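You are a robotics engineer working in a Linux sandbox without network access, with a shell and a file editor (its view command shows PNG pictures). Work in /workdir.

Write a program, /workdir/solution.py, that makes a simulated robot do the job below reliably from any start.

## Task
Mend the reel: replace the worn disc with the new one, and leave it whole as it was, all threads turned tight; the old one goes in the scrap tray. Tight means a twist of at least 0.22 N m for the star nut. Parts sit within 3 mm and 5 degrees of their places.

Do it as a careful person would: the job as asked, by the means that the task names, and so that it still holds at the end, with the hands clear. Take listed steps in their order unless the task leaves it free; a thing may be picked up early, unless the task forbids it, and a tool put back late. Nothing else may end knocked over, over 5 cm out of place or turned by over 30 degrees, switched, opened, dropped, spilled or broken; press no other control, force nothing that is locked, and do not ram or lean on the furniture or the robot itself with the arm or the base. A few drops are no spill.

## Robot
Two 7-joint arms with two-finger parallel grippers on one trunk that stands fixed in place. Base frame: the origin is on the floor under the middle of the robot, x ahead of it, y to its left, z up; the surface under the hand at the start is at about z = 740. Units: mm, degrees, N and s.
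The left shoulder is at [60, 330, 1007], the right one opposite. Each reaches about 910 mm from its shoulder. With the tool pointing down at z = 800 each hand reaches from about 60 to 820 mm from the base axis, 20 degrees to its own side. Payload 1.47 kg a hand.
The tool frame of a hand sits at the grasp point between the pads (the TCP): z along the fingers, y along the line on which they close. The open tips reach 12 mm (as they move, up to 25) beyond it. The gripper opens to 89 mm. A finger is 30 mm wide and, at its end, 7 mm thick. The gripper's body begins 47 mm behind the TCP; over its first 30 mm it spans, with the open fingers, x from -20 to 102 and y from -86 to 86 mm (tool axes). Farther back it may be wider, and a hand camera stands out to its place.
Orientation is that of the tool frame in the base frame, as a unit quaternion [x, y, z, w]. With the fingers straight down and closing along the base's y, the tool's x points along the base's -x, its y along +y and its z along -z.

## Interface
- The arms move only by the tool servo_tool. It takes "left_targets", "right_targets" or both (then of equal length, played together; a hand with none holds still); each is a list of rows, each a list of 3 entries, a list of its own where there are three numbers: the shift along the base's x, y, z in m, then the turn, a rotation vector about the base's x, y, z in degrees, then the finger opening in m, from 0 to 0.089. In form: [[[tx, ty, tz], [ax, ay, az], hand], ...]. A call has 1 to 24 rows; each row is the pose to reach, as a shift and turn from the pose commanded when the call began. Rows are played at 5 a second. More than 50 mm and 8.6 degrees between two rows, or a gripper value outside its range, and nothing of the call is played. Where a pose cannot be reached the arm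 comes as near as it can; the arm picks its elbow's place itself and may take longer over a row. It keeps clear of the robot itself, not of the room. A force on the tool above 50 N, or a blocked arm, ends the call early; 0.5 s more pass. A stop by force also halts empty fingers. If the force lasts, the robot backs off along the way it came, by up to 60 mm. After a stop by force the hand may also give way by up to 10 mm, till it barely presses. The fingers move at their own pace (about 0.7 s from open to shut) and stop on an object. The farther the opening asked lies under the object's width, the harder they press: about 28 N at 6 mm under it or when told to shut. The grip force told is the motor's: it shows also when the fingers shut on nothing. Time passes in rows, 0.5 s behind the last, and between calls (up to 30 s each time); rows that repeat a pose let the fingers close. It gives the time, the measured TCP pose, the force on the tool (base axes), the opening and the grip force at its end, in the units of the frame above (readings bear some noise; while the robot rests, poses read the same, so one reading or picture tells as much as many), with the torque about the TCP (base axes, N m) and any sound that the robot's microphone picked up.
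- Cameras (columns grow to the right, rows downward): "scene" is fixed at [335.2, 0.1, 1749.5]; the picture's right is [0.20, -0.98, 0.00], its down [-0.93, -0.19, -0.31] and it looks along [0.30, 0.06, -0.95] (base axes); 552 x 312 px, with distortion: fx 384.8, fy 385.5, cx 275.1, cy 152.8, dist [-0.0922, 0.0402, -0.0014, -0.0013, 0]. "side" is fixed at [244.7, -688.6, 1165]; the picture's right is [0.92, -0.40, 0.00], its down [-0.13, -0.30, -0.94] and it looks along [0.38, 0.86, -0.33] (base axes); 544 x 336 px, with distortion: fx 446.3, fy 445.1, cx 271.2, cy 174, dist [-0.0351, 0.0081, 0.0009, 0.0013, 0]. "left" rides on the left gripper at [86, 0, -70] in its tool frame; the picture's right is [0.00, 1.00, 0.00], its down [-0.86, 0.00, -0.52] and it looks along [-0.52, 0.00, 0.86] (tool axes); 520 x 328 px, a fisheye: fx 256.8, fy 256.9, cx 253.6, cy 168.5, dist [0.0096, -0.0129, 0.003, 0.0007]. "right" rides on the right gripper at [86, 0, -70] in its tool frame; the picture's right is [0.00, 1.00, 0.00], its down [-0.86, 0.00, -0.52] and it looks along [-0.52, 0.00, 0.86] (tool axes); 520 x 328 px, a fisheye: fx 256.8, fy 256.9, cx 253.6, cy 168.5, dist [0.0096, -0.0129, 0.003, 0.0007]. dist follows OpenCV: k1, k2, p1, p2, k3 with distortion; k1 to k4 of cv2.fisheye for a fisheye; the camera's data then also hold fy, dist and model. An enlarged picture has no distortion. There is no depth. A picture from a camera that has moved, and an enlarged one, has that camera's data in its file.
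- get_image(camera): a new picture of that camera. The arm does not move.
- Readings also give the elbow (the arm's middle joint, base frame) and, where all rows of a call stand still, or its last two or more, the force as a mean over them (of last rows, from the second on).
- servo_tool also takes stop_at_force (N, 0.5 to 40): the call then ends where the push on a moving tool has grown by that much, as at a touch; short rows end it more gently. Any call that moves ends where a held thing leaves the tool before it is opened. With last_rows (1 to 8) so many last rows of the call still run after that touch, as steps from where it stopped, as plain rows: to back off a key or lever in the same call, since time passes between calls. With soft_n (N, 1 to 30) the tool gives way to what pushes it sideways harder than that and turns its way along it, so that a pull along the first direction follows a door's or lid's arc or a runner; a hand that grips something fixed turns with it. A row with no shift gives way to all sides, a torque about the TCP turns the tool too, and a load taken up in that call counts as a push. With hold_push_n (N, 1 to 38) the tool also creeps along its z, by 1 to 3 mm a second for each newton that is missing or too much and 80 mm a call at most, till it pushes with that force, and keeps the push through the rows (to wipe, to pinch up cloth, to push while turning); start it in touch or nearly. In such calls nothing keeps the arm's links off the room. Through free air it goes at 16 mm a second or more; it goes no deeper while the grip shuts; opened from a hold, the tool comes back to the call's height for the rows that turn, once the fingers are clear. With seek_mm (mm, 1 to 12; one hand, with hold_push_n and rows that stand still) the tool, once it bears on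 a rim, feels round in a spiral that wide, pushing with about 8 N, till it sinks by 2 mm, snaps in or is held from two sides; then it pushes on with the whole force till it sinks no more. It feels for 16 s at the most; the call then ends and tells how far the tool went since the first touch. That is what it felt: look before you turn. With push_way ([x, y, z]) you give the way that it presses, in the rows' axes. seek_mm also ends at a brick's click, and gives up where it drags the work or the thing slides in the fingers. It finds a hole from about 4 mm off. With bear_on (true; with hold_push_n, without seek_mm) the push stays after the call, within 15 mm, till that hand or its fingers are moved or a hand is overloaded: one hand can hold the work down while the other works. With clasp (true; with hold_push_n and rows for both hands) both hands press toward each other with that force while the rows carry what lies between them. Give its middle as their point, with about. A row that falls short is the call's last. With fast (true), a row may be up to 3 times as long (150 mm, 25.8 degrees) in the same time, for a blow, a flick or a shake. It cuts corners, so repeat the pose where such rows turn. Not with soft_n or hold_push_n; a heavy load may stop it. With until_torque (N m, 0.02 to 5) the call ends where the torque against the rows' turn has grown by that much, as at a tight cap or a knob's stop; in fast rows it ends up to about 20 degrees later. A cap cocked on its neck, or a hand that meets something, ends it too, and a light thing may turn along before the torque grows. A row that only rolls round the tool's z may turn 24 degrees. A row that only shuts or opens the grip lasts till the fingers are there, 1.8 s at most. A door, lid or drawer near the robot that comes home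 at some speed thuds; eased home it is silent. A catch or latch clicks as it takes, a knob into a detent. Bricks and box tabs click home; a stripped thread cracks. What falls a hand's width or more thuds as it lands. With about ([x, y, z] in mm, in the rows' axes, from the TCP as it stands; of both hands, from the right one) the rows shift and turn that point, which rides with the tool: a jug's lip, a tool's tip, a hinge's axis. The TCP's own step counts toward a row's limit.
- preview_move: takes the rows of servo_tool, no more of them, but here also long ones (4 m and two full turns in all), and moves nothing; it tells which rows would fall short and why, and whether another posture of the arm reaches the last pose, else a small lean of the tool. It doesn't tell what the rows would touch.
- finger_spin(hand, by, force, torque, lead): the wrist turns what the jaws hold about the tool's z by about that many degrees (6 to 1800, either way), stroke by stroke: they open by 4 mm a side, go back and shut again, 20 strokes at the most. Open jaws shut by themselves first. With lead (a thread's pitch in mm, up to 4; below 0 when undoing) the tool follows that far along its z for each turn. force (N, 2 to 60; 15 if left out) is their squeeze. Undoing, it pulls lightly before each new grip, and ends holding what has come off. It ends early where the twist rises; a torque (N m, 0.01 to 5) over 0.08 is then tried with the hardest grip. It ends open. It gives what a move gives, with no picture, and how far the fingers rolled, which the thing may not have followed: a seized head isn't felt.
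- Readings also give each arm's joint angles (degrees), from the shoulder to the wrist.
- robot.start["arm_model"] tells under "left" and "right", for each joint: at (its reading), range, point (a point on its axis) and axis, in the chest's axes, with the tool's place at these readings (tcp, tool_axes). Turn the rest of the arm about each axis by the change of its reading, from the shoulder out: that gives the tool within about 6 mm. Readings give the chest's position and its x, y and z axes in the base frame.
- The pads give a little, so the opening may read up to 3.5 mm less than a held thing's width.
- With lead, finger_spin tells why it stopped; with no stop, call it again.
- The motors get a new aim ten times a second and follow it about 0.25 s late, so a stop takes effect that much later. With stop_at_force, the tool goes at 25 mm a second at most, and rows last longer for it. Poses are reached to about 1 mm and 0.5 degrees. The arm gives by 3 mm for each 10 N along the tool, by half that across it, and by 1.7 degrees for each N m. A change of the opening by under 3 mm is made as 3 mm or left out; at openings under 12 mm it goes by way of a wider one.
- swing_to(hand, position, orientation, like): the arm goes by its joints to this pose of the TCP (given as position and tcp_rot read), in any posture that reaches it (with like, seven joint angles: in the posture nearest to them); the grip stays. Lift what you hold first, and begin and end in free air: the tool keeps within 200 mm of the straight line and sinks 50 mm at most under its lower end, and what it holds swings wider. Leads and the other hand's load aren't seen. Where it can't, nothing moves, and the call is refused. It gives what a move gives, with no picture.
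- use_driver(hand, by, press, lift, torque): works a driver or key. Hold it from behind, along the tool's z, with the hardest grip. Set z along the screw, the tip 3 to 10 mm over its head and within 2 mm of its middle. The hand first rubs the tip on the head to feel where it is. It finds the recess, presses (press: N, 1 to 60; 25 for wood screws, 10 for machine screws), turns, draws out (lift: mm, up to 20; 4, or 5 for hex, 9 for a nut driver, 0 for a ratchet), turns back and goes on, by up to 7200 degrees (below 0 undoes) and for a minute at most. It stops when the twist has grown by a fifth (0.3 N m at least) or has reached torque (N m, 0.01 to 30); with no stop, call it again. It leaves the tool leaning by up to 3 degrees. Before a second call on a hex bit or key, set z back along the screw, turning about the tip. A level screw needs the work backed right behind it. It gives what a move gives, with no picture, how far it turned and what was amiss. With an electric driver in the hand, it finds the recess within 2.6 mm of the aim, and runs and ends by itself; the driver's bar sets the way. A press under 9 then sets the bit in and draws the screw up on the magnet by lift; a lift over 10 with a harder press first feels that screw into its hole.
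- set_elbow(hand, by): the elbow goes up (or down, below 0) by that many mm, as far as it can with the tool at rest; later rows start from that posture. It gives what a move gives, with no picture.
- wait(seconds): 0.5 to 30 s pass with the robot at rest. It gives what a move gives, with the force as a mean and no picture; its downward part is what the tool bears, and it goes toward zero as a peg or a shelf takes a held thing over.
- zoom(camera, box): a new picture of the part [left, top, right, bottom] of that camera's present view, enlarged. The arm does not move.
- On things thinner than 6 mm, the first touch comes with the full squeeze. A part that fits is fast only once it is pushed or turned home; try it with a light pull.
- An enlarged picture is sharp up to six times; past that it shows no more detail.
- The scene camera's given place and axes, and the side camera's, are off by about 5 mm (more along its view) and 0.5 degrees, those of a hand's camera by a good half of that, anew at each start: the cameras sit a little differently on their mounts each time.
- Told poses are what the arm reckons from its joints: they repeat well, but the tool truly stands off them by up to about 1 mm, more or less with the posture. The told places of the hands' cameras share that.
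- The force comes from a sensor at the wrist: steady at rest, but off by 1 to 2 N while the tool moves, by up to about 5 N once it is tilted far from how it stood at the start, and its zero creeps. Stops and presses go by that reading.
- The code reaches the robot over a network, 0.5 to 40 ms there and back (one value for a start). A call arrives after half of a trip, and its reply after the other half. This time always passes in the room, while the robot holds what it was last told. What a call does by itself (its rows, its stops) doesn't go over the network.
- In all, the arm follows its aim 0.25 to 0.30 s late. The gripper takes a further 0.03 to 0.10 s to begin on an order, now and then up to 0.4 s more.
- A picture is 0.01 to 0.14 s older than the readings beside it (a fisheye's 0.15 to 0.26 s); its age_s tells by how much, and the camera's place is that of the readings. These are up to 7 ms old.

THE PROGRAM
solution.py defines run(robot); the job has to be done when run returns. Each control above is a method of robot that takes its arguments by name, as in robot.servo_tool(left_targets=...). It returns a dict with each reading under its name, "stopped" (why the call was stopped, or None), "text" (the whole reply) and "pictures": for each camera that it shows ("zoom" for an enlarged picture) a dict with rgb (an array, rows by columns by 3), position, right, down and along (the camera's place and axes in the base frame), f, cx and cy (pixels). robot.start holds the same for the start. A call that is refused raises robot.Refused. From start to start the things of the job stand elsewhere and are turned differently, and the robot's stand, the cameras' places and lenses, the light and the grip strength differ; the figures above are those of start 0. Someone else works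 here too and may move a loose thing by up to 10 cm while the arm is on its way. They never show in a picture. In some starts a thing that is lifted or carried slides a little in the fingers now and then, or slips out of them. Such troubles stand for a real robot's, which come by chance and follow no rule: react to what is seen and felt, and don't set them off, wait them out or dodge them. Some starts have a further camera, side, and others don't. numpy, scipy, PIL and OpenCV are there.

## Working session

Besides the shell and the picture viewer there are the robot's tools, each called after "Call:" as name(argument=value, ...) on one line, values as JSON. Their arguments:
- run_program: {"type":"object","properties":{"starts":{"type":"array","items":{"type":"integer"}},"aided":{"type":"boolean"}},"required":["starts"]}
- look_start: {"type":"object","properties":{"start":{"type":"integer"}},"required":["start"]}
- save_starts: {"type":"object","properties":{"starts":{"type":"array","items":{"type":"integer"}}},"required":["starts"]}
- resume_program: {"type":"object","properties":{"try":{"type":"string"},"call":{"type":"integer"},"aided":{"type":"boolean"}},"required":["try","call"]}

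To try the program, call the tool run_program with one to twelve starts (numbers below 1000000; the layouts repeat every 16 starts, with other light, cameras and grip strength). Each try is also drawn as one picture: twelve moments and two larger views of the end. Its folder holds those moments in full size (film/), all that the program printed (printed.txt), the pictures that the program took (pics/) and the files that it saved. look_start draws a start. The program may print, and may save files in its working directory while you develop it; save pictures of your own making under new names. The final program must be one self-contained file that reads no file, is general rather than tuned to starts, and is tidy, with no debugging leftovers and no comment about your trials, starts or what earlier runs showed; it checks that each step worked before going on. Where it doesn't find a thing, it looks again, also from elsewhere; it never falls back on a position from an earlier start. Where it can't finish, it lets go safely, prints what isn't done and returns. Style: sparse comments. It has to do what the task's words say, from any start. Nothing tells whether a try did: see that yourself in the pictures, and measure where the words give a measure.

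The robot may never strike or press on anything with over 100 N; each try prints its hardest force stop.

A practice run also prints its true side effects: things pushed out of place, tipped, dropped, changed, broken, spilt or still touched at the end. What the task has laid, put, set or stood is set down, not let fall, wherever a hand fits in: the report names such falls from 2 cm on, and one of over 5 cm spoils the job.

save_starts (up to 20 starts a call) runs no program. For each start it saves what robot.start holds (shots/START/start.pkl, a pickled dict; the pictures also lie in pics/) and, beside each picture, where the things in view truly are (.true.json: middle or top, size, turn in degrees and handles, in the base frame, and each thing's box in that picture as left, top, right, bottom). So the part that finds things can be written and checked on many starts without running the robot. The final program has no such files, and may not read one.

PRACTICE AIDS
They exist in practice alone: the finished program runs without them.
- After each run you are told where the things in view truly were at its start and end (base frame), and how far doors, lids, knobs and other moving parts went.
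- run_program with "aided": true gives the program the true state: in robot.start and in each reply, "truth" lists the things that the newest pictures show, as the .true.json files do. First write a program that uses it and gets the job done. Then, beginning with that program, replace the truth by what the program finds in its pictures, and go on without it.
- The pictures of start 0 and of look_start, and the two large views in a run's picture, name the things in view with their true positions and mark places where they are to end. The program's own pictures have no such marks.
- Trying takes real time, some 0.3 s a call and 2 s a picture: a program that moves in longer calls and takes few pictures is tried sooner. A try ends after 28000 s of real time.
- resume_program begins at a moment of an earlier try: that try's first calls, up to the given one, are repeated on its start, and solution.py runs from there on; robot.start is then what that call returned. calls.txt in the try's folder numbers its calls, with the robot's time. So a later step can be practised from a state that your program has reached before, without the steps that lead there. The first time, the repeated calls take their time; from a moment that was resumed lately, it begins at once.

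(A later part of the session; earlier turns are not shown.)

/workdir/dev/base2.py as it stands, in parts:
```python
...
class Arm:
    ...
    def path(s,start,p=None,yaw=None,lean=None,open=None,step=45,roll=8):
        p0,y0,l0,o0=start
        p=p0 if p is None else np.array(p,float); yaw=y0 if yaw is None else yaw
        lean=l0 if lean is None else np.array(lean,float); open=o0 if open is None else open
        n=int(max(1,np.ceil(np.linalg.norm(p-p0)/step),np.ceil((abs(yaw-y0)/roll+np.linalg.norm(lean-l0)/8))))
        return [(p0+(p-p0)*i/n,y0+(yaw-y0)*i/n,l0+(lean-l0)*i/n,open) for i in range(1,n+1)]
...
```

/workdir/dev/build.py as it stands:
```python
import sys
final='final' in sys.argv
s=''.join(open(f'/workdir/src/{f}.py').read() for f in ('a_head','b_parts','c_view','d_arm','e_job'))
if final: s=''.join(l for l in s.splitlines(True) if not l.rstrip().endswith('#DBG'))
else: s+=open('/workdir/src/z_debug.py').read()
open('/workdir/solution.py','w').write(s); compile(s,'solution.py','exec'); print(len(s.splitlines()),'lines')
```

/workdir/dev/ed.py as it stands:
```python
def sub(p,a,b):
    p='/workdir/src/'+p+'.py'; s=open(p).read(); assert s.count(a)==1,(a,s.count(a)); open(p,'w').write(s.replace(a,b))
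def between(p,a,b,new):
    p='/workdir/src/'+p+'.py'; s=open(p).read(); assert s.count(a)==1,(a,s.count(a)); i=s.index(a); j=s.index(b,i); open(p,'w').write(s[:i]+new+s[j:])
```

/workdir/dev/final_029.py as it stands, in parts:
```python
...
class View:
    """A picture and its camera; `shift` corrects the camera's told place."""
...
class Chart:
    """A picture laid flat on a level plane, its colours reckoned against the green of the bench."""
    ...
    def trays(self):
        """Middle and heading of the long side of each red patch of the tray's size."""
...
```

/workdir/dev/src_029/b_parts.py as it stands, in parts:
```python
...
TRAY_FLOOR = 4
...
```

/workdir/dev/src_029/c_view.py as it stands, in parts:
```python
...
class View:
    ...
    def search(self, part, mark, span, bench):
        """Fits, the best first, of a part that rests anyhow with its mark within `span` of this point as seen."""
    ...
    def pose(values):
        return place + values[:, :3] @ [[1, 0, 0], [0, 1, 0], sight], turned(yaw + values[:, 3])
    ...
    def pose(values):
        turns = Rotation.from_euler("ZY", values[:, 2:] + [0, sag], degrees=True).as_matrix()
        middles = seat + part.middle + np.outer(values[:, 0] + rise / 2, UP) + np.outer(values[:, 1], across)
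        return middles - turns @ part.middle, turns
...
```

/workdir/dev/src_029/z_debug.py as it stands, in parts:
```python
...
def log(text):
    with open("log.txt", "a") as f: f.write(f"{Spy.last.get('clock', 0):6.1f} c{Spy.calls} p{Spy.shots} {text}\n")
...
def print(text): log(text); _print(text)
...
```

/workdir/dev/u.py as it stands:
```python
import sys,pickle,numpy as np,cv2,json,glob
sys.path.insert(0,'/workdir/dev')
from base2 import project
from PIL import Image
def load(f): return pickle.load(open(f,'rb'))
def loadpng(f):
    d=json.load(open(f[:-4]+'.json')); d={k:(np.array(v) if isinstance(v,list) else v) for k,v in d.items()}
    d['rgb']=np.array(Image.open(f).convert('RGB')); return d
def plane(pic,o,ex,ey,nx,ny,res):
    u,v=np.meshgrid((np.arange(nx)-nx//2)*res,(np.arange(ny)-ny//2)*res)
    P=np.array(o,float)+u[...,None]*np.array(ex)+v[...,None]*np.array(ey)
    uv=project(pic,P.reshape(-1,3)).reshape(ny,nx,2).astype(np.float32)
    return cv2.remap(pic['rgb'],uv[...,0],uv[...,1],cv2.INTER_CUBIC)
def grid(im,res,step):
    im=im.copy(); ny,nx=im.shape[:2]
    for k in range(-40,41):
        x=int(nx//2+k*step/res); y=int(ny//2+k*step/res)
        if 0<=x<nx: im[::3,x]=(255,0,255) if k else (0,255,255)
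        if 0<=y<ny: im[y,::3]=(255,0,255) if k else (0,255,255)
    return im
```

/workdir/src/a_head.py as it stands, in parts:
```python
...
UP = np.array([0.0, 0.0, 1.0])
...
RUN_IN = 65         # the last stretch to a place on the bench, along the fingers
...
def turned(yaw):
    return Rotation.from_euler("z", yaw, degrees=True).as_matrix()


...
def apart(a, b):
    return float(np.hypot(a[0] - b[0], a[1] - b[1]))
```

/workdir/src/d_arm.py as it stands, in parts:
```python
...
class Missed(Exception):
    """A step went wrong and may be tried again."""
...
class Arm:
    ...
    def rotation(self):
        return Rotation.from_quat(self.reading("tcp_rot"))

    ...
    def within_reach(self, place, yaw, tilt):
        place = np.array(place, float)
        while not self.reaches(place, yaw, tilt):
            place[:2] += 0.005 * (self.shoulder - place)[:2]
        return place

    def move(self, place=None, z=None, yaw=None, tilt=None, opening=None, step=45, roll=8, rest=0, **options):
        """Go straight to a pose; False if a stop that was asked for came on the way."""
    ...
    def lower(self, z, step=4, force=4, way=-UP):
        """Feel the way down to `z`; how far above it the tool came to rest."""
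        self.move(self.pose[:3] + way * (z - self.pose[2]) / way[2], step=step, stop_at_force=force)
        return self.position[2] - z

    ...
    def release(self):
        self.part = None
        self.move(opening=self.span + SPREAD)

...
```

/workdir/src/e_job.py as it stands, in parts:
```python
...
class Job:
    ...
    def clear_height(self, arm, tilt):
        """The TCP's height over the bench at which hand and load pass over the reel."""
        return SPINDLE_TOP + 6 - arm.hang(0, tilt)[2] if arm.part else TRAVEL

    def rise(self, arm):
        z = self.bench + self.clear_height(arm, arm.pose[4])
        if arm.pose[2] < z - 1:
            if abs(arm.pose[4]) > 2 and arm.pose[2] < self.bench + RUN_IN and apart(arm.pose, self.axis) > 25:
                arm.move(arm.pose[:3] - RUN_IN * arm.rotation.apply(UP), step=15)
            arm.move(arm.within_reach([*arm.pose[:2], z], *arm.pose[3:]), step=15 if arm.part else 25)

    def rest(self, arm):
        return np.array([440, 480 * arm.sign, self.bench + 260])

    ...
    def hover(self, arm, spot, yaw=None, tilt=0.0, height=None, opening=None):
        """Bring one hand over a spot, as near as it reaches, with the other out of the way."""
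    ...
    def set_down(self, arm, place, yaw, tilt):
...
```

```bash
cd /workdir; grep -h "lens error" runs/030_start*/log.txt | cut -c1-150; grep -h -A0 "calibrate" runs/030_start*/log.txt | awk '{print $NF}' | sort -n | head -5 | tr '\n' ' '; echo; grep -v "hover\|swing\|   ->\|calibrate" runs/030_start82/log.txt | sed -E 's/ +/ /g' | cut -c1-170 | awk '/DONE take off the spool/{on=1} on' | head -90
```

```text
  32.1 c11 p4   lens error left [ 2.1 -2.  -3.2] place [689.8 151.1 841. ] again 1.24 T[690, 150] z841 y-90 t0
 256.5 c146 p25   lens error right [6.  0.2 8.5] place [769.5 -58.1 739.5] again 0.34 T[770, -57] z740 y-179 t0
  30.7 c11 p4   lens error left [-1.   0.4  8.9] place [589.  149.6 841. ] again 0.55 T[590, 150] z841 y-90 t0
 250.4 c139 p20   lens error right [ 2.4 13.2 -8.8] place [ 660.7 -166.9  743.3] again 0.81 T[662, -165] z744 y-87 t0
  31.1 c11 p4   lens error left [-10.1  -6.2   2.4] place [590.4  50.7 841. ] again 0.82 T[590, 50] z841 y-90 t0
 256.8 c140 p22   lens error right [-3.4 -9.5  4.8] place [ 697.5 -198.3  743.7] again 0.09 T[696, -199] z744 y-50 t0
  30.3 c11 p4   lens error left [-2.4  3.5 -6.3] place [638.5 200.3 841. ] again 1.36 T[640, 200] z841 y-90 t0
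 270.2 c144 p25   lens error right [-10.9  -6.6   7.8] place [653.8 -77.1 742.7] again 0.30 T[654, -77] z744 y-89 t0
  30.9 c11 p4   lens error left [ 0.3 -2.   5.3] place [639.3 100.3 841. ] again 0.56 T[640, 100] z841 y-90 t0
 243.2 c139 p19   lens error right [-3.3 -3.   2.4] place [ 661.7 -148.2  743.4] again 0.79 T[662, -148] z744 y-89 t0
  31.3 c11 p4   lens error left [  3.3   5.4 -12. ] place [640.8 150.2 841. ] again 0.59 T[640, 150] z841 y-90 t0
  31.1 c11 p4   lens error left [-6.1 -4.5  7.8] place [589.1 101.2 841. ] again 1.18 T[590, 100] z841 y-90 t0
  32.6 c11 p4   lens error left [ 9.9 -2.6 -4.4] place [640.3  99.5 841. ] again 1.16 T[640, 100] z841 y-90 t0
 249.5 c139 p19   lens error right [-1.7 -6.4  2.1] place [ 653.  -137.8  743.4] again 0.38 T[653, -136] z744 y-91 t0
  30.4 c11 p4   lens error left [1.7 4.4 7.2] place [639.6  98.8 841. ] again 1.27 T[640, 100] z841 y-90 t0
 252.7 c143 p22   lens error right [8.1 3.5 6.8] place [ 673.2 -109.4  739.5] again 0.14 T[673, -109] z740 y85 t0
  30.4 c11 p4   lens error left [6.5 4.2 6.5] place [589.3  50.3 841. ] again 0.32 T[590, 50] z841 y-90 t0
 249.2 c138 p19   lens error right [ 2.9 -3.  10. ] place [ 582.4 -188.7  743.3] again 1.06 T[583, -189] z744 y-90 t0
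  29.6 c11 p4   lens error left [ 6.2 -0.3  5.5] place [589.2 100.6 841. ] again 1.14 T[590, 100] z841 y-90 t0
 246.5 c137 p20   lens error right [ 1.5 -5.9 -5. ] place [ 691.3 -176.5  743.1] again 0.00 T[692, -176] z744 y-60 t0
  30.3 c11 p4   lens error left [-1.7 -6.9  0.7] place [691.1 150.5 841. ] again 0.88 T[690, 150] z841 y-90 t0
 256.6 c145 p22   lens error right [-0.6 10.5  9.8] place [769.8 -57.4 741. ] again 0.43 T[770, -57] z740 y-179 t0
-- -- -- -- -- 
 222.5 c117 p18 DONE take off the spool
 224.4 c119 p19 mounted? worn disc +0.8 yaw 0.0 score 0.53 T[640, 200] z776 y-89 t0
 232.7 c122 p19 grip worn disc [639. 204.3 802.8] w 38.0 f 27.6 F [ 1. -0.2 0.8]
 234.5 c123 p19 plan cost 26.0 (26.0) left yaw 90 tilt 26 span 38.0 tcp [644. -65.7 773. ]
 236.6 c125 p20 tray [653. -77.] T[653, -77] z740 y180 t0
 236.6 c125 p20 plan cost 26.0 (26.0) left yaw 90 tilt 26 span 38.0 tcp [653. -72.7 773. ]
 237.7 c127 p21 tray [653. -78.] T[653, -77] z740 y180 t0
 244.8 c130 p21 set down worn disc at [653. -77. 742.7] yaw 90 tilt 26 level 26 gap 0.9
 257.9 c138 p22 level? worn disc [653. -77. 742.7] -> [660.5 -65.1 752.5] yaw 0.0 score 0.85 T[654, -77] z744 y-89 t0
 270.2 c144 p25 lens error right [-10.9 -6.6 7.8] place [653.8 -77.1 742.7] again 0.30 T[654, -77] z744 y-89 t0
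 270.2 c145 p26 DONE put the worn disc in the scrap tray
 280.2 c150 p27 level? new disc [640. 62. 738.7] -> [645.4 44.6 738.7] yaw 0.0 score 0.62 T[646, 45] z740 y178 t0
 282.6 c154 p29 level? new disc [645.4 44.6 738.7] -> [644.1 45.2 738.7] yaw 0.0 score 0.65 T[646, 45] z740 y178 t0
 288.0 c157 p29 grip new disc [644. 44.8 764.8] w 38.0 f 27.9 F [-0.2 0. 0.9]
 288.0 c158 p30 held new disc [644. 44.9 738.7] x 0.7 z -2.3 tilt -1.2 yaw 0.0 score 0.79 T[645, 45] z740 y178 t0
 292.1 c160 p30 stop [638.8 199.7 884. ] F [-0.2 0. 0.2] the held thing left the tool; the commanded pose is now the
 292.1 c160 p30 LOST new disc [638.8 199.7 884. ] w 26.1
 292.1 c160 p30 Trying again: the new disc slipped out of the fingers
 293.8 c163 p31 mounted? new disc +0.8 yaw 0.0 score 0.44 T[640, 200] z776 y154 t0
 301.8 c166 p31 grip new disc [638.8 204.5 802.8] w 38.0 f 27.5 F [ 0.3 -0.2 0.2]
 304.5 c169 p31 home new disc [639.1 204.5 802.5] over goal -0.5
 309.2 c173 p32 mounted? new disc +1.8 yaw 0.0 score 0.46 T[640, 200] z776 y154 t0
 309.2 c173 p32 DONE put on the new disc
 311.0 c175 p33 level? spool [536. 95.8 738.7] -> [536.1 96. 738.7] yaw -0.0 score 0.72 T[537, 95] z740 y-105 t0
 312.4 c178 p35 level? spool [536.1 96. 738.7] -> [536.3 96.4 738.7] yaw -0.0 score 0.66 T[537, 95] z740 y-105 t0
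 317.7 c181 p35 grip spool [536.7 96.5 770.5] w 51.6 f 26.1 F [-0.3 0. 0.8]
 317.7 c182 p36 held spool [536.7 96.4 738.5] x 1.2 z -2.1 tilt -2.6 yaw 0.0 score 0.63 T[537, 95] z740 y-105 t0
 322.5 c185 p37 held spool [638.6 199.4 858. ] x 0.0 z -1.6 tilt -3.4 yaw 0.0 score 0.59 T[639, 199] z860 y-105 t0
 332.8 c187 p37 stop [639.5 201.1 815.4] F [ 0.1 -0.1 1.4] it sank and bears again, or is held from two sides; the com
 332.8 c187 p37 seek [639. 200.4 867. ] -> [639.5 201.1 815.4]
 333.6 c188 p37 home spool [639.4 201.1 815.2] over goal -0.5
 336.8 c192 p38 mounted? spool +0.8 yaw 0.0 score 0.53 T[640, 200] z785 y-105 t0
 336.8 c192 p38 DONE put on the spool
 338.6 c194 p39 level? crank [592.2 370. 738.7] -> [592.6 369.5 738.7] yaw -90.5 score 0.61 T[593, 356] z739 y-90 t1
 341.1 c198 p41 level? crank [592.6 369.5 738.7] -> [593. 371.4 738.7] yaw -90.3 score 0.50 T[593, 356] z739 y-90 t1
 346.7 c201 p41 grip crank [593. 371.6 765.8] w 22.0 f 27.7 F [0.2 0.2 0.8]
 346.7 c202 p42 held crank [592.9 371.6 738.8] x 1.6 z -1.8 tilt -1.4 yaw -0.7 score 0.48 T[593, 356] z739 y-91 t1
 348.7 c203 p42 stop [593. 371.3 833.2] F [ 0.2 -0.1 0.6] the held thing left the tool; the commanded pose is now the
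 348.7 c203 p42 LOST crank [593. 371.3 833.2] w 9.9
 348.7 c203 p42 Trying again: the crank slipped out of the fingers
 351.0 c207 p44 anyhow? crank [592. 314. 750.7] -> [577.3 375.5 748.6] bore [-89. -45.3 5.2] score 0.56 T[571, 357] z738 y-63 t90
 366.7 c213 p47 all round crank [576.9 375.3 749.3] bore [-89.3 -44.9 -0.5] yaw -63 score 0.42 T[571, 357] z738 y-63 t90
 366.7 c214 p48 plan cost 96.9 (57.9) left yaw 207 tilt 23 span 18 tcp [574.1 305.6 768.3]
 393.5 c218 p48 grip crank [574.3 306. 768.7] w 18.0 f 28.1 F [-0.2 0.1 1.8]
 407.8 c224 p48 set down crank at [592. 370. 738.7] yaw 280 tilt -30 level -67 gap 0.4
 419.1 c231 p50 anyhow? crank [654. 398. 750.7] -> [592.9 382.4 737.5] bore [-2.2 -4.8 99.9] score 0.56 T[607, 385] z739 y13 t1
 432.8 c237 p53 all round crank [591.9 381.6 739.6] bore [ 1.9 -0.8 100. ] yaw 13 score 0.65 T[607, 385] z739 y13 t1
 432.8 c238 p54 plan cost 49.0 (3.4) left yaw 193 tilt 0 span 22 tcp [592. 381.6 765.7]
 453.2 c241 p55 level? crank [592. 381.6 738.7] -> [593.1 381.6 738.7] yaw 13.2 score 0.59 T[607, 385] z739 y13 t1
 458.8 c244 p55 grip crank [592.8 381.9 765.3] w 22.0 f 27.8 F [ 0. -0.3 0.8]
 458.8 c245 p56 held crank [592.7 381.9 738.3] x 0.1 z -3.0 tilt -1.6 yaw -0.2 score 0.54 T[607, 385] z739 y13 t1
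 464.8 c248 p57 held crank [638.6 200.3 857. ] x 2.4 z -4.1 tilt -0.4 yaw 0.2 score 0.45 T[639, 186] z858 y-90 t1
 487.0 c250 p57 seek [638.9 200.4 862. ] -> [639.3 200.3 843.5]
 487.7 c251 p57 home crank [639.4 200.3 843.5] over goal -1.2
 491.2 c255 p58 mounted? crank +3.0 yaw -90.3 score 0.42 T[640, 186] z815 y-90 t4
 491.2 c255 p58 DONE put on the crank
 495.1 c257 p59 level? collar [496.6 164.9 738.7] -> [497.8 164.2 738.7] yaw -0.0 score 0.80 T[499, 164] z740 y-93 t0
 497.4 c261 p61 level? collar [497.8 164.2 738.7] -> [498.4 164.3 738.7] yaw -0.0 score 0.74 T[499, 164] z740 y-93 t0
 503.0 c264 p61 grip collar [498.4 163.1 765.7] w 22.0 f 27.6 F [0. 0. 0.7]
 503.0 c265 p62 held collar [498.4 163. 738.7] x 1.1 z -3.3 tilt 2.8 yaw 0.0 score 0.73 T[499, 164] z740 y-93 t0
 506.9 c268 p63 held collar [638.6 199.9 856.5] x 0.9 z -3.0 tilt 2.4 yaw 0.0 score 0.71 T[639, 201] z858 y-93 t1
 509.3 c269 p63 home collar [639.2 199.2 856.2] over goal -0.5
 511.2 c272 p64 mounted? collar +1.0 yaw 0.0 score 0.64 T[640, 200] z831 y-93 t4
 511.2 c272 p64 DONE put on the collar
 512.7 c274 p65 level? star nut [537.1 225.4 738.7] -> [538.2 225.7 738.7] yaw 35.7 score 0.88 T[539, 226] z740 y-84 t0
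 515.1 c278 p67 level? star nut [538.2 225.7 738.7] -> [537.3 225.3 738.7] yaw 35.7 score 0.83 T[539, 226] z740 y-84 t0
 520.6 c282 p68 held star nut [537.4 225.5 738.5] x 0.8 z -2.2 tilt 0.4 yaw 0.0 score 0.75 T[538, 226] z740 y-84 t1
 524.4 c285 p69 held star nut [638.9 199.9 856.4] x 0.2 z -2.1 tilt 0.0 yaw 0.0 score 0.72 T[639, 200] z858 y-90 t1
 525.9 c286 p69 home star nut [639.5 200.1 872.1] over goal -0.9
 603.5 c330 p69 stop [639.2 200.5 867.4] F [0.5 0.4 0.7] the torque grew by the amount asked; the commanded pose is 
 603.5 c330 p69 screw rise 0.3 F [0.5 0.4 0.7] w 32.8
 615.8 c343 p69 tight [ 0 0 10 15 17 23 16 22 31 37 41] w 32.8 32.8
 626.4 c349 p69 proud -0.10
 626.4 c349 p69 DONE screw on the star nut and tighten it
 628.7 c350 p69 The reel is mended.
```

```bash
cd /workdir && grep -v "swing\|   ->\|calibrate" runs/030_start82/log.txt | sed -E 's/ +/ /g' | cut -c1-200 | awk '/DONE take off the crank/{on=1} /DONE take off the spool/{on=0} on' | head -60; ls runs/030_start82/pics | tr '\n' ' ' | sed 's/[0-9]*_[a-z]*.json//g; s/[0-9]*_[a-z]*.true.json//g' | tr -s ' ' | cut -c1-900
```

```text
 188.6 c97 p15 DONE take off the crank
 190.6 c98 p15 hover left [638.5 200.3 898.7 90. 0. ] j [ 2.8 27.5 12.2 92. -6.5 61.2 -73.2]
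 190.6 c99 p16 mounted? spool +1.6 yaw 0.0 score 0.53 T[640, 200] z785 y-90 t0
 196.6 c101 p16 grip spool [638.9 200.4 816.2] w 53.6 f 27.7 F [0.8 0. 0.6]
 200.0 c103 p16 stop [640.9 194.4 894.3] F [ 5.5 -0.3 2.5] the force on the tool passed its limit at 64 N (the reading
 200.0 c103 p16 LOST spool [640.9 194.4 894.3] w 41.2
 200.0 c103 p16 Trying again: the spool slipped out of the fingers
 200.6 c104 p16 stop [639.7 193.4 899.9] F [-0.2 -0.4 0.5] the held thing left the tool; the commanded pose is now the
 200.6 c104 p16 Trying again: the left arm was stopped in row 1 (left hand): the held thing left the tool; the commanded pose is now the measured one
 201.5 c105 p16 hover left [638.5 200.3 898.7 90. 0. ] j [ 3.1 25.7 11.9 95.2 -7.5 57.8 -70.2]
 201.5 c106 p17 mounted? spool +1.3 yaw 0.0 score 0.54 T[640, 200] z785 y-107 t0
 207.3 c108 p17 grip spool [638.9 200.2 816.7] w 51.9 f 27.2 F [3.8 0.4 0.9]
 211.3 c110 p17 hover left [536. 96. 889.3 90. 0. ] j [ 10.6 16. 17.2 111. -6.9 52.9 -57.6]
 218.1 c113 p17 set down spool at [536. 96. 738.7] yaw 90 tilt 0 level 0 gap 1.7
 222.5 c116 p17 hover left [536. 96. 898.7 90. 0. ] j [ 9.7 15.8 18.1 109.6 -6.4 55.1 -59. ]
 222.5 c117 p18 level? spool [536. 96. 738.7] -> [536. 95.8 738.7] yaw -0.0 score 0.67 T[537, 95] z740 y-105 t0
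 000_left.png 000_right.png 000_scene.png 000_side.png 006_zoom.png 009_zoom.png 012_zoom.png 015_zoom.png 023_zoom.png 026_zoom.png 084_left.png 085_zoom.png 088_zoom.png 090_zoom.png 093_zoom.png 097_zoom.png 109_zoom.png 111_zoom.png 123_zoom.png 125_zoom.png 133_zoom.png 146_zoom.png 148_zoom.png 155_left.png 157_left.png 169_zoom.png 172_zoom.png 174_zoom.png 176_zoom.png 177_right.png 183_zoom.png 184_left.png 187_zoom.png 191_zoom.png 197_zoom.png 208_zoom.png 210_zoom.png 211_left.png 213_zoom.png 217_zoom.png 220_zoom.png 228_zoom.png 230_zoom.png 231_left.png 234_zoom.png 239_zoom.png 243_left.png 244_zoom.png 246_zoom.png 249_zoom.png 251_zoom.png 252_left.png 270_left.png 271_zoom.png 273_zoom.png 276_zoom.png 278_zoom.png 279_left.png 283_zoom.png 287_zoom.png 290_zoom.png 298_zoom.png 300_zoom.png 301_left.png 304_zoom.png 308_zoom.png 311_zoom.png 315_zoom.png 318_zoom.png
```

```bash
cd /workdir && for s in 203 82 85 86 87; do grep "calibrate\|  reel \|lens error\|bench 7" runs/030_start$s/log.txt | head -6 | cut -c1-130; done; for s in 80 84 89; do grep "  tray \|set down worn\|bench 7" runs/030_start$s/log.txt | cut -c1-130;  done; grep -h "  tray " runs/0{19,21,28}_start*/log.txt | python3 -c "
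import sys,re,numpy as np
e=[]
for l in sys.stdin:
    m=re.search(r'tray \[([^\]]*)\] T\[([^\]]*)\]',l)
    if m: e.append(np.hypot(*(np.array(m.group(1).split(),float)-np.array(m.group(2).split(','),float))))
print(np.round(sorted(e),1))"
```

```text
   7.8 c5 p1   reel [670. 154.] -> [687.9 154.7 836.5] score 0.61
  15.5 c7 p2   calibrate [688.4 153.  839.8] score 0.71
  24.2 c9 p3   calibrate [691.8 149.  837.8] score 0.83
  32.1 c11 p4   calibrate [687.8 153.2 837.8] score 0.70
  32.1 c11 p4   lens error left [ 2.1 -2.  -3.2] place [689.8 151.1 841. ] again 1.24 T[690, 150] z841 y-90 t0
  41.7 c17 p5   bench 739.54 crank -90.5 score 0.29 tray [625.4 -82.9]
   8.0 c5 p1   reel [628. 204.] -> [642.7 197.8 835.2] score 0.61
  14.8 c7 p2   calibrate [643.  198.1 836. ] score 0.71
  22.6 c9 p3   calibrate [635.1 202.9 835.2] score 0.81
  30.3 c11 p4   calibrate [642.  198.2 834.2] score 0.68
  30.3 c11 p4   lens error left [-2.4  3.5 -6.3] place [638.5 200.3 841. ] again 1.36 T[640, 200] z841 y-90 t0
  40.4 c18 p5   bench 738.74 crank -90.0 score 0.28 tray [644. -70.]
   8.0 c5 p1   reel [578.  88.] -> [584.8  95.9 847.5] score 0.62
  15.3 c7 p2   calibrate [583.6  96.1 846. ] score 0.65
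  23.1 c9 p3   calibrate [593.6 107.5 849. ] score 0.79
  31.1 c11 p4   calibrate [584.5  95.2 848.5] score 0.65
  31.1 c11 p4   lens error left [-6.1 -4.5  7.8] place [589.1 101.2 841. ] again 1.18 T[590, 100] z841 y-90 t0
  40.4 c17 p5   bench 739.24 crank -89.8 score 0.25 tray [463.8 -69. ]
   8.2 c5 p1   reel [628. 104.] -> [637.3 108.5 835.5] score 0.60
  15.9 c7 p2   calibrate [637.3 108.2 836.8] score 0.71
  24.5 c9 p3   calibrate [642.8  90.  837.2] score 0.82
  32.6 c11 p4   calibrate [637.7 109.7 836. ] score 0.70
  32.6 c11 p4   lens error left [ 9.9 -2.6 -4.4] place [640.3  99.5 841. ] again 1.16 T[640, 100] z841 y-90 t0
  41.7 c17 p5   bench 739.44 crank -89.4 score 0.28 tray [ 652.3 -137.8]
   7.2 c5 p1   reel [632.  92.] -> [644.9 101.2 846.2] score 0.62
  13.4 c7 p2   calibrate [644.7 101.  849.2] score 0.71
  21.9 c9 p3   calibrate [635.3  97.4 848.8] score 0.82
  30.4 c11 p4   calibrate [643.9 100.8 847.8] score 0.72
  30.4 c11 p4   lens error left [1.7 4.4 7.2] place [639.6  98.8 841. ] again 1.27 T[640, 100] z841 y-90 t0
  39.2 c17 p5   bench 739.54 crank -89.6 score 0.30 tray [ 571.9 -127.9]
  39.8 c17 p5   bench 739.34 crank -90.9 score 0.28 tray [ 645.  -170.1]
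 218.3 c120 p15   tray [ 661.2 -165.2] T[658, -153] z740 y-81 t0
 219.4 c122 p16   tray [ 660.  -161.9] T[658, -153] z740 y-81 t0
 226.6 c125 p16   set down worn disc at [ 661.2 -165.2  743.3] yaw 90 tilt 26 level 26 gap 0.5
  41.8 c18 p5   bench 738.64 crank -90.1 score 0.29 tray [ 527.2 -119.4]
 216.6 c122 p15   tray [ 518. -119.] T[516, -119] z740 y-63 t0
 223.6 c125 p15   set down worn disc at [ 527.2 -119.4  742.6] yaw 90 tilt 26 level 26 gap 1.0
  38.9 c17 p5   bench 739.34 crank -89.6 score 0.26 tray [ 582.  -189.2]
 217.2 c121 p15   tray [ 574.2 -189. ] T[574, -191] z740 y66 t0
 224.4 c124 p15   set down worn disc at [ 582.  -189.2  743.3] yaw 90 tilt 26 level 26 gap 0.6
[ 0.4  0.4  0.7  1.   1.   1.6  1.6  1.6  1.6  1.7  1.8  2.   2.   2.1
  2.2  2.3  2.4  2.4  2.4  2.5  2.7  2.9  3.   3.   3.2  3.5  3.6  4.
  4.1  4.5  4.6  4.9  5.   5.7  5.8  5.9  6.4  6.5  7.6 11.4]
```

```bash
cd /workdir && ls runs/030_start80/pics/*left.png runs/030_start84/pics/*left.png | tr '\n' ' '; cat > dev/t21.py <<'E'
import sys; sys.path.insert(0,'/workdir'); sys.path.insert(0,'/workdir/dev')
import numpy as np, cv2, glob
import final_029 as S
from u import loadpng
rows=[]
for st,ks in ((80,(2,3)),(84,(2,))):
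  fs=sorted(glob.glob(f'runs/030_start{st}/pics/*left.png'))
  for k in ks:
    pic=loadpng(fs[k]); v=S.View(pic); c=S.Chart(v,756)
    print(fs[k], c.trays())
    m=(c.masks['red']*255).astype(np.uint8)[::-1,::-1]
    m=cv2.resize(cv2.cvtColor(m[100:330,250:520],cv2.COLOR_GRAY2RGB),(385,328))
    rows.append(np.hstack([pic['rgb'],m]))
cv2.imwrite('/tmp/tr.png',np.vstack(rows)[...,::-1])
E
python3 dev/t21.py
```

```text
runs/030_start80/pics/000_left.png runs/030_start80/pics/149_left.png runs/030_start80/pics/151_left.png runs/030_start80/pics/178_left.png runs/030_start80/pics/197_left.png runs/030_start80/pics/219_left.png runs/030_start80/pics/241_left.png runs/030_start80/pics/262_left.png runs/030_start84/pics/000_left.png runs/030_start84/pics/149_left.png runs/030_start84/pics/159_left.png runs/030_start84/pics/162_left.png runs/030_start84/pics/184_left.png runs/030_start84/pics/206_left.png runs/030_start84/pics/236_left.png runs/030_start84/pics/258_left.png runs/030_start80/pics/151_left.png [(array([ 659.73999023, -165.18000793]), 8.13010311126709)]
runs/030_start80/pics/178_left.png []
runs/030_start84/pics/159_left.png [(array([ 519.40002441, -115.80001068]), 116.56505012512207)]
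```

View /tmp/tr.png

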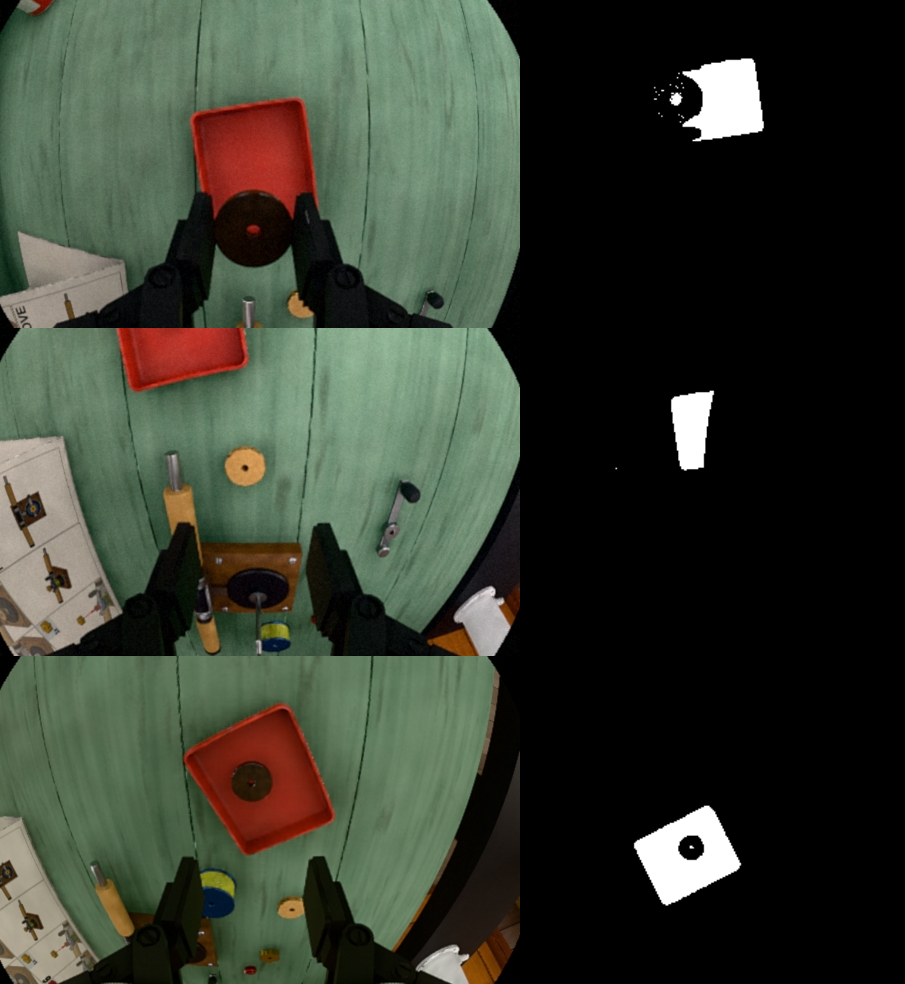

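```bash
cd /workdir && python3 - <<'E'
import sys; sys.path.insert(0,'dev')
from ed import sub, between
sub('e_job','if apart(before, after) > 2:','if apart(before, after) > 3.5:')
between('e_job','    def rise(self, arm):','    def rest(self, arm):','''    def rise(self, arm):
        z = self.bench + self.clear_height(arm, arm.pose[4])
        if arm.pose[2] >= z - 1:
            return
        on_reel = apart(arm.pose, self.axis) < 25 if self.axis is not None else False
        if on_reel and arm.part:
            self.draw_off(arm, z)
            return
        if abs(arm.pose[4]) > 2 and arm.pose[2] < self.bench + RUN_IN and not on_reel:
            arm.move(arm.pose[:3] - RUN_IN * arm.rotation.apply(UP), step=15)
        arm.move(arm.within_reach([*arm.pose[:2], z], *arm.pose[3:]), step=15 if arm.part else 25)

    def draw_off(self, arm, z):
        """Slide the held part up the spindle; if it catches, slide it back and let go."""
        part, start = arm.part, arm.pose[2]
        if not arm.move(z=z, step=5, stop_at_force=15):
            log(f"  CAUGHT {part.name} {arm.position} {arm.reply['stopped']}")  #DBG
            arm.lower(start, force=25)
            arm.release()
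            raise Missed(f"the {part.name} caught on the spindle")

''')
sub('e_job','''            self.hover(arm, grasp.tcp - RUN_IN * grasp.way, grasp.yaw, grasp.tilt)
            view = arm.view()
''','''            back = 15 + 3 * grasp.tilt     # from where the fingers hide none of the tray
            self.hover(arm, place + back * turned(grasp.yaw)[:, 0], grasp.yaw, grasp.tilt)
            view = arm.view()
''')
E
sed -n '/def scrap/,/def mount/p' src/e_job.py
```

```text
    def scrap(self):
        if self.tray is None and not any(self.see_tray(view) for _, view in self.outlooks()):
            raise Hopeless("the scrap tray is not in sight")
        found = self.locate(WORN_DISC)
        if found.mounted:
            arm = self.take_off(WORN_DISC, found)
        elif (found.upright and WORN_DISC not in self.fallen
              and Chart(self.looker(found.place).view(), self.bench + TRAY_FLOOR).in_tray(found.place)):
            return True
        else:
            arm = self.pick(WORN_DISC, found, self.nearest(self.tray))
        for _ in range(3):
            place = np.array([*self.tray, self.bench + TRAY_FLOOR + 1])
            options = [Grasp(abs(tilt - arm.level), arm, yaw, tilt, place - arm.hang(yaw, tilt) + UP, arm.span)
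                       for yaw in self.yaws(arm, 0, 10) for tilt in arm.level + np.array([0, -6, 6, -12, 12])
                       if TILT_RANGE[0] < tilt < 42]
            grasp = self.plan(options, lambda points: np.full(len(points), np.inf))
            if grasp is None or abs(arm.part_turn[1, 2]) > 0.3:
                self.park(arm)
                return False
            back = 15 + 3 * grasp.tilt     # from where the fingers hide none of the tray
            self.hover(arm, place + back * turned(grasp.yaw)[:, 0], grasp.yaw, grasp.tilt)
            view = arm.view()
            if not (self.see_tray(view) or Chart(view, self.bench + TRAY_FLOOR).in_tray(place)):
                break
            log(f"  tray {self.tray} {truth('scrap tray')}")  #DBG
            if apart(self.tray, place) < 10:
                self.tried.append((grasp.tcp, grasp.yaw))
                self.set_down(arm, place - UP, grasp.yaw, grasp.tilt)
                return False
        self.tray = None
        raise Missed("lost sight of the scrap tray")

    def mount(self, part):
```

```bash
cd /workdir && python3 - <<'E'
import sys; sys.path.insert(0,'dev')
from ed import sub, between
sub('e_job','on_reel = apart(arm.pose, self.axis) < 25 if self.axis is not None else False','on_reel = self.axis is not None and apart(arm.pose, self.axis) < 25')
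sub('e_job','self.set_down(arm, place - UP, grasp.yaw, grasp.tilt)','self.set_down(arm, np.append(self.tray, self.bench + TRAY_FLOOR), grasp.yaw, grasp.tilt)')
sub('e_job','if apart(self.tray, place) < 10:','if apart(self.tray, place) < 15:')
E
python3 dev/build.py && python3 -c "import solution"
```

```text
1589 lines
```

Call:
run_program(starts=[300,301,302,303,304,305,306,307,308,309,310,311])

```text
start 300: the program ran to its end; ended at 487 s after 302 calls; force stops 0; side effects: none; picture: runs/031_start300/film.png
truly, at the start (base frame, mm): new disc middle [499.0, 50.0, 744.0], turned 4.0 degrees; reel spool middle [590.0, 50.0, 802.0], turned -90.0 degrees; reel crank middle [590.0, 36.0, 835.0], turned -90.0 degrees; spring collar middle [590.0, 50.0, 836.0], turned -90.0 degrees; star nut middle [590.0, 50.0, 847.0], turned -90.0 degrees; worn disc middle [590.0, 50.0, 780.0], turned -90.0 degrees; scrap tray top [589.0, -188.0, 744.0], turned 143.0 degrees; scrap tray middle [589.0, -188.0, 752.0], turned 143.0 degrees
truly, at the end (base frame, mm): new disc middle [590.0, 50.0, 780.0], turned -75.0 degrees; reel spool middle [590.0, 50.0, 802.0], turned -121.0 degrees; reel crank middle [590.0, 37.0, 835.0], turned -90.0 degrees; spring collar middle [590.0, 50.0, 836.0], turned -91.0 degrees; star nut middle [590.0, 50.0, 847.0], turned 50.0 degrees; worn disc middle [588.0, -190.0, 748.0], turned -90.0 degrees; scrap tray top [589.0, -188.0, 744.0], turned 143.0 degrees; scrap tray middle [589.0, -188.0, 752.0], turned 143.0 degrees
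The reel is mended.

start 301: the program ran to its end; ended at 441 s after 281 calls; force stops 0; side effects: none; picture: runs/031_start301/film.png
truly, at the start (base frame, mm): new disc middle [486.0, 29.0, 744.0], turned 119.0 degrees; reel spool middle [590.0, 150.0, 802.0], turned -90.0 degrees; reel crank middle [590.0, 136.0, 835.0], turned -90.0 degrees; spring collar middle [590.0, 150.0, 836.0], turned -90.0 degrees; star nut middle [590.0, 150.0, 847.0], turned -90.0 degrees; scrap tray top [533.0, -116.0, 744.0], turned -170.0 degrees; scrap tray middle [533.0, -116.0, 752.0], turned -170.0 degrees
truly, at the end (base frame, mm): new disc middle [590.0, 150.0, 780.0], turned 119.0 degrees; reel spool middle [590.0, 150.0, 802.0], turned -90.0 degrees; reel crank middle [590.0, 137.0, 835.0], turned -91.0 degrees; spring collar middle [590.0, 150.0, 836.0], turned -91.0 degrees; star nut middle [590.0, 150.0, 847.0], turned 169.0 degrees; worn disc middle [534.0, -117.0, 748.0], turned -91.0 degrees; scrap tray top [533.0, -116.0, 744.0], turned -170.0 degrees
The reel is mended.

start 302: the program ran to its end; ended at 485 s after 292 calls; force stops 0; side effects: none; picture: runs/031_start302/film.png
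truly, at the start (base frame, mm): new disc middle [631.0, 30.0, 744.0], turned 103.0 degrees; reel spool middle [640.0, 200.0, 802.0], turned -90.0 degrees; reel crank middle [640.0, 186.0, 835.0], turned -90.0 degrees; spring collar middle [640.0, 200.0, 836.0], turned -90.0 degrees; star nut middle [640.0, 200.0, 847.0], turned -90.0 degrees; worn disc middle [640.0, 200.0, 780.0], turned -90.0 degrees; scrap tray top [583.0, -89.0, 744.0], turned -114.0 degrees; scrap tray middle [583.0, -89.0, 752.0], turned -114.0 degrees
truly, at the end (base frame, mm): new disc middle [640.0, 200.0, 780.0], turned 105.0 degrees; reel spool middle [640.0, 200.0, 802.0], turned -90.0 degrees; reel crank middle [640.0, 187.0, 835.0], turned -92.0 degrees; spring collar middle [640.0, 201.0, 836.0], turned -91.0 degrees; star nut middle [640.0, 200.0, 847.0], turned 172.0 degrees; worn disc middle [585.0, -90.0, 748.0], turned -88.0 degrees; scrap tray top [583.0, -89.0, 744.0], turned -114.0 degrees
The reel is mended.

start 303: the program ran to its end; ended at 459 s after 287 calls; force stops 0; side effects: none; picture: runs/031_start303/film.png
truly, at the start (base frame, mm): new disc middle [607.0, -1.0, 744.0], turned 146.0 degrees; reel spool middle [640.0, 150.0, 802.0], turned -90.0 degrees; reel crank middle [640.0, 136.0, 835.0], turned -90.0 degrees; spring collar middle [640.0, 150.0, 836.0], turned -90.0 degrees; star nut middle [640.0, 150.0, 847.0], turned -90.0 degrees; worn disc middle [640.0, 150.0, 780.0], turned -90.0 degrees; scrap tray top [560.0, -146.0, 744.0], turned -57.0 degrees; scrap tray middle [560.0, -146.0, 752.0], turned -57.0 degrees
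truly, at the end (base frame, mm): new disc middle [640.0, 150.0, 780.0], turned 144.0 degrees; reel spool middle [640.0, 150.0, 802.0], turned -161.0 degrees; reel crank middle [640.0, 137.0, 835.0], turned -91.0 degrees; spring collar middle [640.0, 150.0, 836.0], turned -92.0 degrees; star nut middle [640.0, 150.0, 847.0], turned 53.0 degrees; worn disc middle [561.0, -147.0, 748.0], turned -90.0 degrees; scrap tray top [560.0, -146.0, 744.0], turned -57.0 degrees; scrap tray middle [560.0, -146.0, 752.0], turned -57.0 degrees
The reel is mended.

start 304: the program ran to its end; ended at 486 s after 298 calls; force stops 0; side effects: none; picture: runs/031_start304/film.png
truly, at the start (base frame, mm): new disc middle [604.0, -8.0, 744.0], turned 118.0 degrees; reel spool middle [590.0, 150.0, 802.0], turned -90.0 degrees; reel crank middle [590.0, 136.0, 835.0], turned -90.0 degrees; spring collar middle [590.0, 150.0, 836.0], turned -90.0 degrees; star nut middle [590.0, 150.0, 847.0], turned -90.0 degrees; worn disc middle [590.0, 150.0, 780.0], turned -90.0 degrees; scrap tray top [658.0, -152.0, 744.0], turned -81.0 degrees
truly, at the end (base frame, mm): new disc middle [590.0, 150.0, 780.0], turned 147.0 degrees; reel spool middle [590.0, 150.0, 802.0], turned -87.0 degrees; reel crank middle [590.0, 137.0, 835.0], turned -90.0 degrees; spring collar middle [590.0, 151.0, 836.0], turned -91.0 degrees; star nut middle [590.0, 150.0, 847.0], turned 168.0 degrees; worn disc middle [659.0, -155.0, 748.0], turned -90.0 degrees; scrap tray top [658.0, -152.0, 744.0], turned -81.0 degrees
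The reel is mended.

start 305: the program ran to its end; ended at 516 s after 319 calls; force stops 0; side effects: none; picture: runs/031_start305/film.png
truly, at the start (base frame, mm): new disc middle [509.0, -244.0, 744.0], turned 130.0 degrees; reel spool middle [590.0, 50.0, 802.0], turned -90.0 degrees; reel crank middle [590.0, 36.0, 835.0], turned -90.0 degrees; spring collar middle [590.0, 50.0, 836.0], turned -90.0 degrees; star nut middle [590.0, 50.0, 847.0], turned -90.0 degrees; worn disc middle [590.0, 50.0, 780.0], turned -90.0 degrees; scrap tray top [696.0, -198.0, 744.0], turned -88.0 degrees; leaflet middle [810.0, 103.0, 873.0], turned -88.0 degrees
truly, at the end (base frame, mm): new disc middle [590.0, 50.0, 780.0], turned 124.0 degrees; reel spool middle [590.0, 50.0, 802.0], turned -89.0 degrees; reel crank middle [590.0, 37.0, 835.0], turned -90.0 degrees; spring collar middle [590.0, 51.0, 836.0], turned -89.0 degrees; star nut middle [590.0, 50.0, 847.0], turned 54.0 degrees; worn disc middle [697.0, -203.0, 748.0], turned -41.0 degrees; scrap tray top [696.0, -198.0, 744.0], turned -88.0 degrees
The reel is mended.

start 306: the program ran to its end; ended at 496 s after 296 calls; force stops 0; side effects: none; picture: runs/031_start306/film.png
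truly, at the start (base frame, mm): new disc middle [646.0, 45.0, 744.0], turned 178.0 degrees; reel spool middle [640.0, 200.0, 802.0], turned -90.0 degrees; reel crank middle [640.0, 186.0, 835.0], turned -90.0 degrees; spring collar middle [640.0, 200.0, 836.0], turned -90.0 degrees; star nut middle [640.0, 200.0, 847.0], turned -90.0 degrees; scrap tray top [653.0, -77.0, 744.0], turned 180.0 degrees
truly, at the end (base frame, mm): new disc middle [640.0, 200.0, 780.0], turned 177.0 degrees; reel spool middle [640.0, 200.0, 802.0], turned -91.0 degrees; reel crank middle [640.0, 187.0, 835.0], turned -91.0 degrees; spring collar middle [640.0, 200.0, 836.0], turned -91.0 degrees; star nut middle [640.0, 200.0, 847.0], turned 171.0 degrees; worn disc middle [654.0, -79.0, 748.0], turned -90.0 degrees; scrap tray top [653.0, -77.0, 744.0], turned 180.0 degrees
The reel is mended.

start 307: the program ran to its end; ended at 518 s after 328 calls; force stops 0; side effects: none; picture: runs/031_start307/film.png
truly, at the start (base frame, mm): new disc middle [545.0, -9.0, 744.0], turned 163.0 degrees; reel spool middle [640.0, 100.0, 802.0], turned -90.0 degrees; reel crank middle [640.0, 86.0, 835.0], turned -90.0 degrees; spring collar middle [640.0, 100.0, 836.0], turned -90.0 degrees; star nut middle [640.0, 100.0, 847.0], turned -90.0 degrees; worn disc middle [640.0, 100.0, 780.0], turned -90.0 degrees; scrap tray top [664.0, -145.0, 744.0], turned 105.0 degrees
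truly, at the end (base frame, mm): new disc middle [640.0, 100.0, 780.0], turned -165.0 degrees; reel spool middle [640.0, 100.0, 802.0], turned -91.0 degrees; reel crank middle [640.0, 87.0, 835.0], turned -91.0 degrees; spring collar middle [640.0, 101.0, 836.0], turned -96.0 degrees; star nut middle [640.0, 100.0, 847.0], turned -133.0 degrees; worn disc middle [665.0, -147.0, 748.0], turned -89.0 degrees; scrap tray top [664.0, -145.0, 744.0], turned 105.0 degrees
Trying again: the fingers did not close on the new disc
The reel is mended.

start 308: the program ran to its end; ended at 479 s after 292 calls; force stops 0; side effects: none; picture: runs/031_start308/film.png
truly, at the start (base frame, mm): new disc middle [476.0, 60.0, 744.0], turned -57.0 degrees; reel spool middle [640.0, 150.0, 802.0], turned -90.0 degrees; reel crank middle [640.0, 136.0, 835.0], turned -90.0 degrees; spring collar middle [640.0, 150.0, 836.0], turned -90.0 degrees; star nut middle [640.0, 150.0, 847.0], turned -90.0 degrees; worn disc middle [640.0, 150.0, 780.0], turned -90.0 degrees; scrap tray top [516.0, -119.0, 744.0], turned -63.0 degrees; scrap tray middle [516.0, -119.0, 752.0], turned -63.0 degrees
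truly, at the end (base frame, mm): new disc middle [640.0, 150.0, 780.0], turned -57.0 degrees; reel spool middle [640.0, 150.0, 802.0], turned -90.0 degrees; reel crank middle [640.0, 137.0, 835.0], turned -92.0 degrees; spring collar middle [640.0, 151.0, 836.0], turned -92.0 degrees; star nut middle [640.0, 150.0, 847.0], turned -67.0 degrees; worn disc middle [519.0, -121.0, 748.0], turned -89.0 degrees; scrap tray top [516.0, -119.0, 744.0], turned -63.0 degrees; scrap tray middle [516.0, -119.0, 752.0], turned -63.0 degrees
The reel is mended.

start 309: the program ran to its end; ended at 449 s after 281 calls; force stops 0; side effects: none; picture: runs/031_start309/film.png
truly, at the start (base frame, mm): new disc middle [601.0, -11.0, 744.0], turned -84.0 degrees; reel spool middle [590.0, 100.0, 802.0], turned -90.0 degrees; reel crank middle [590.0, 86.0, 835.0], turned -90.0 degrees; spring collar middle [590.0, 100.0, 836.0], turned -90.0 degrees; star nut middle [590.0, 100.0, 847.0], turned -90.0 degrees; worn disc middle [590.0, 100.0, 780.0], turned -90.0 degrees; scrap tray top [467.0, -69.0, 744.0], turned -105.0 degrees; scrap tray middle [467.0, -69.0, 752.0], turned -105.0 degrees
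truly, at the end (base frame, mm): new disc middle [590.0, 100.0, 780.0], turned -172.0 degrees; reel spool middle [590.0, 100.0, 802.0], turned -80.0 degrees; reel crank middle [590.0, 87.0, 835.0], turned -91.0 degrees; spring collar middle [590.0, 100.0, 836.0], turned -91.0 degrees; star nut middle [590.0, 100.0, 847.0], turned 173.0 degrees; worn disc middle [466.0, -72.0, 748.0], turned -90.0 degrees; scrap tray top [467.0, -69.0, 744.0], turned -105.0 degrees
The reel is mended.

start 310: the program ran to its end; ended at 519 s after 328 calls; force stops 0; side effects: none; picture: runs/031_start310/film.png
truly, at the start (base frame, mm): new disc middle [512.0, -64.0, 744.0], turned -20.0 degrees; reel spool middle [640.0, 100.0, 802.0], turned -90.0 degrees; reel crank middle [640.0, 86.0, 835.0], turned -90.0 degrees; spring collar middle [640.0, 100.0, 836.0], turned -90.0 degrees; star nut middle [640.0, 100.0, 847.0], turned -90.0 degrees; worn disc middle [640.0, 100.0, 780.0], turned -90.0 degrees; scrap tray top [657.0, -142.0, 744.0], turned -67.0 degrees
truly, at the end (base frame, mm): new disc middle [640.0, 100.0, 780.0], turned -14.0 degrees; reel spool middle [640.0, 100.0, 802.0], turned -88.0 degrees; reel crank middle [640.0, 87.0, 835.0], turned -90.0 degrees; spring collar middle [640.0, 101.0, 836.0], turned -90.0 degrees; star nut middle [640.0, 100.0, 847.0], turned 134.0 degrees; worn disc middle [659.0, -143.0, 748.0], turned -90.0 degrees; scrap tray top [657.0, -142.0, 744.0], turned -67.0 degrees
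Trying again: the spool slipped out of the fingers
The reel is mended.

start 311: the program ran to its end; ended at 501 s after 316 calls; force stops 0; side effects: none; picture: runs/031_start311/film.png
truly, at the start (base frame, mm): new disc middle [673.0, -109.0, 744.0], turned 85.0 degrees; reel spool middle [640.0, 100.0, 802.0], turned -90.0 degrees; reel crank middle [640.0, 86.0, 835.0], turned -90.0 degrees; spring collar middle [640.0, 100.0, 836.0], turned -90.0 degrees; star nut middle [640.0, 100.0, 847.0], turned -90.0 degrees; scrap tray top [559.0, -123.0, 744.0], turned 178.0 degrees; scrap tray middle [559.0, -123.0, 752.0], turned 178.0 degrees
truly, at the end (base frame, mm): new disc middle [640.0, 100.0, 780.0], turned 44.0 degrees; reel spool middle [640.0, 101.0, 802.0], turned -90.0 degrees; reel crank middle [640.0, 87.0, 835.0], turned -91.0 degrees; spring collar middle [640.0, 101.0, 836.0], turned -92.0 degrees; star nut middle [640.0, 100.0, 847.0], turned -127.0 degrees; worn disc middle [559.0, -125.0, 748.0], turned -89.0 degrees; scrap tray top [559.0, -123.0, 744.0], turned 178.0 degrees
The reel is mended.
```

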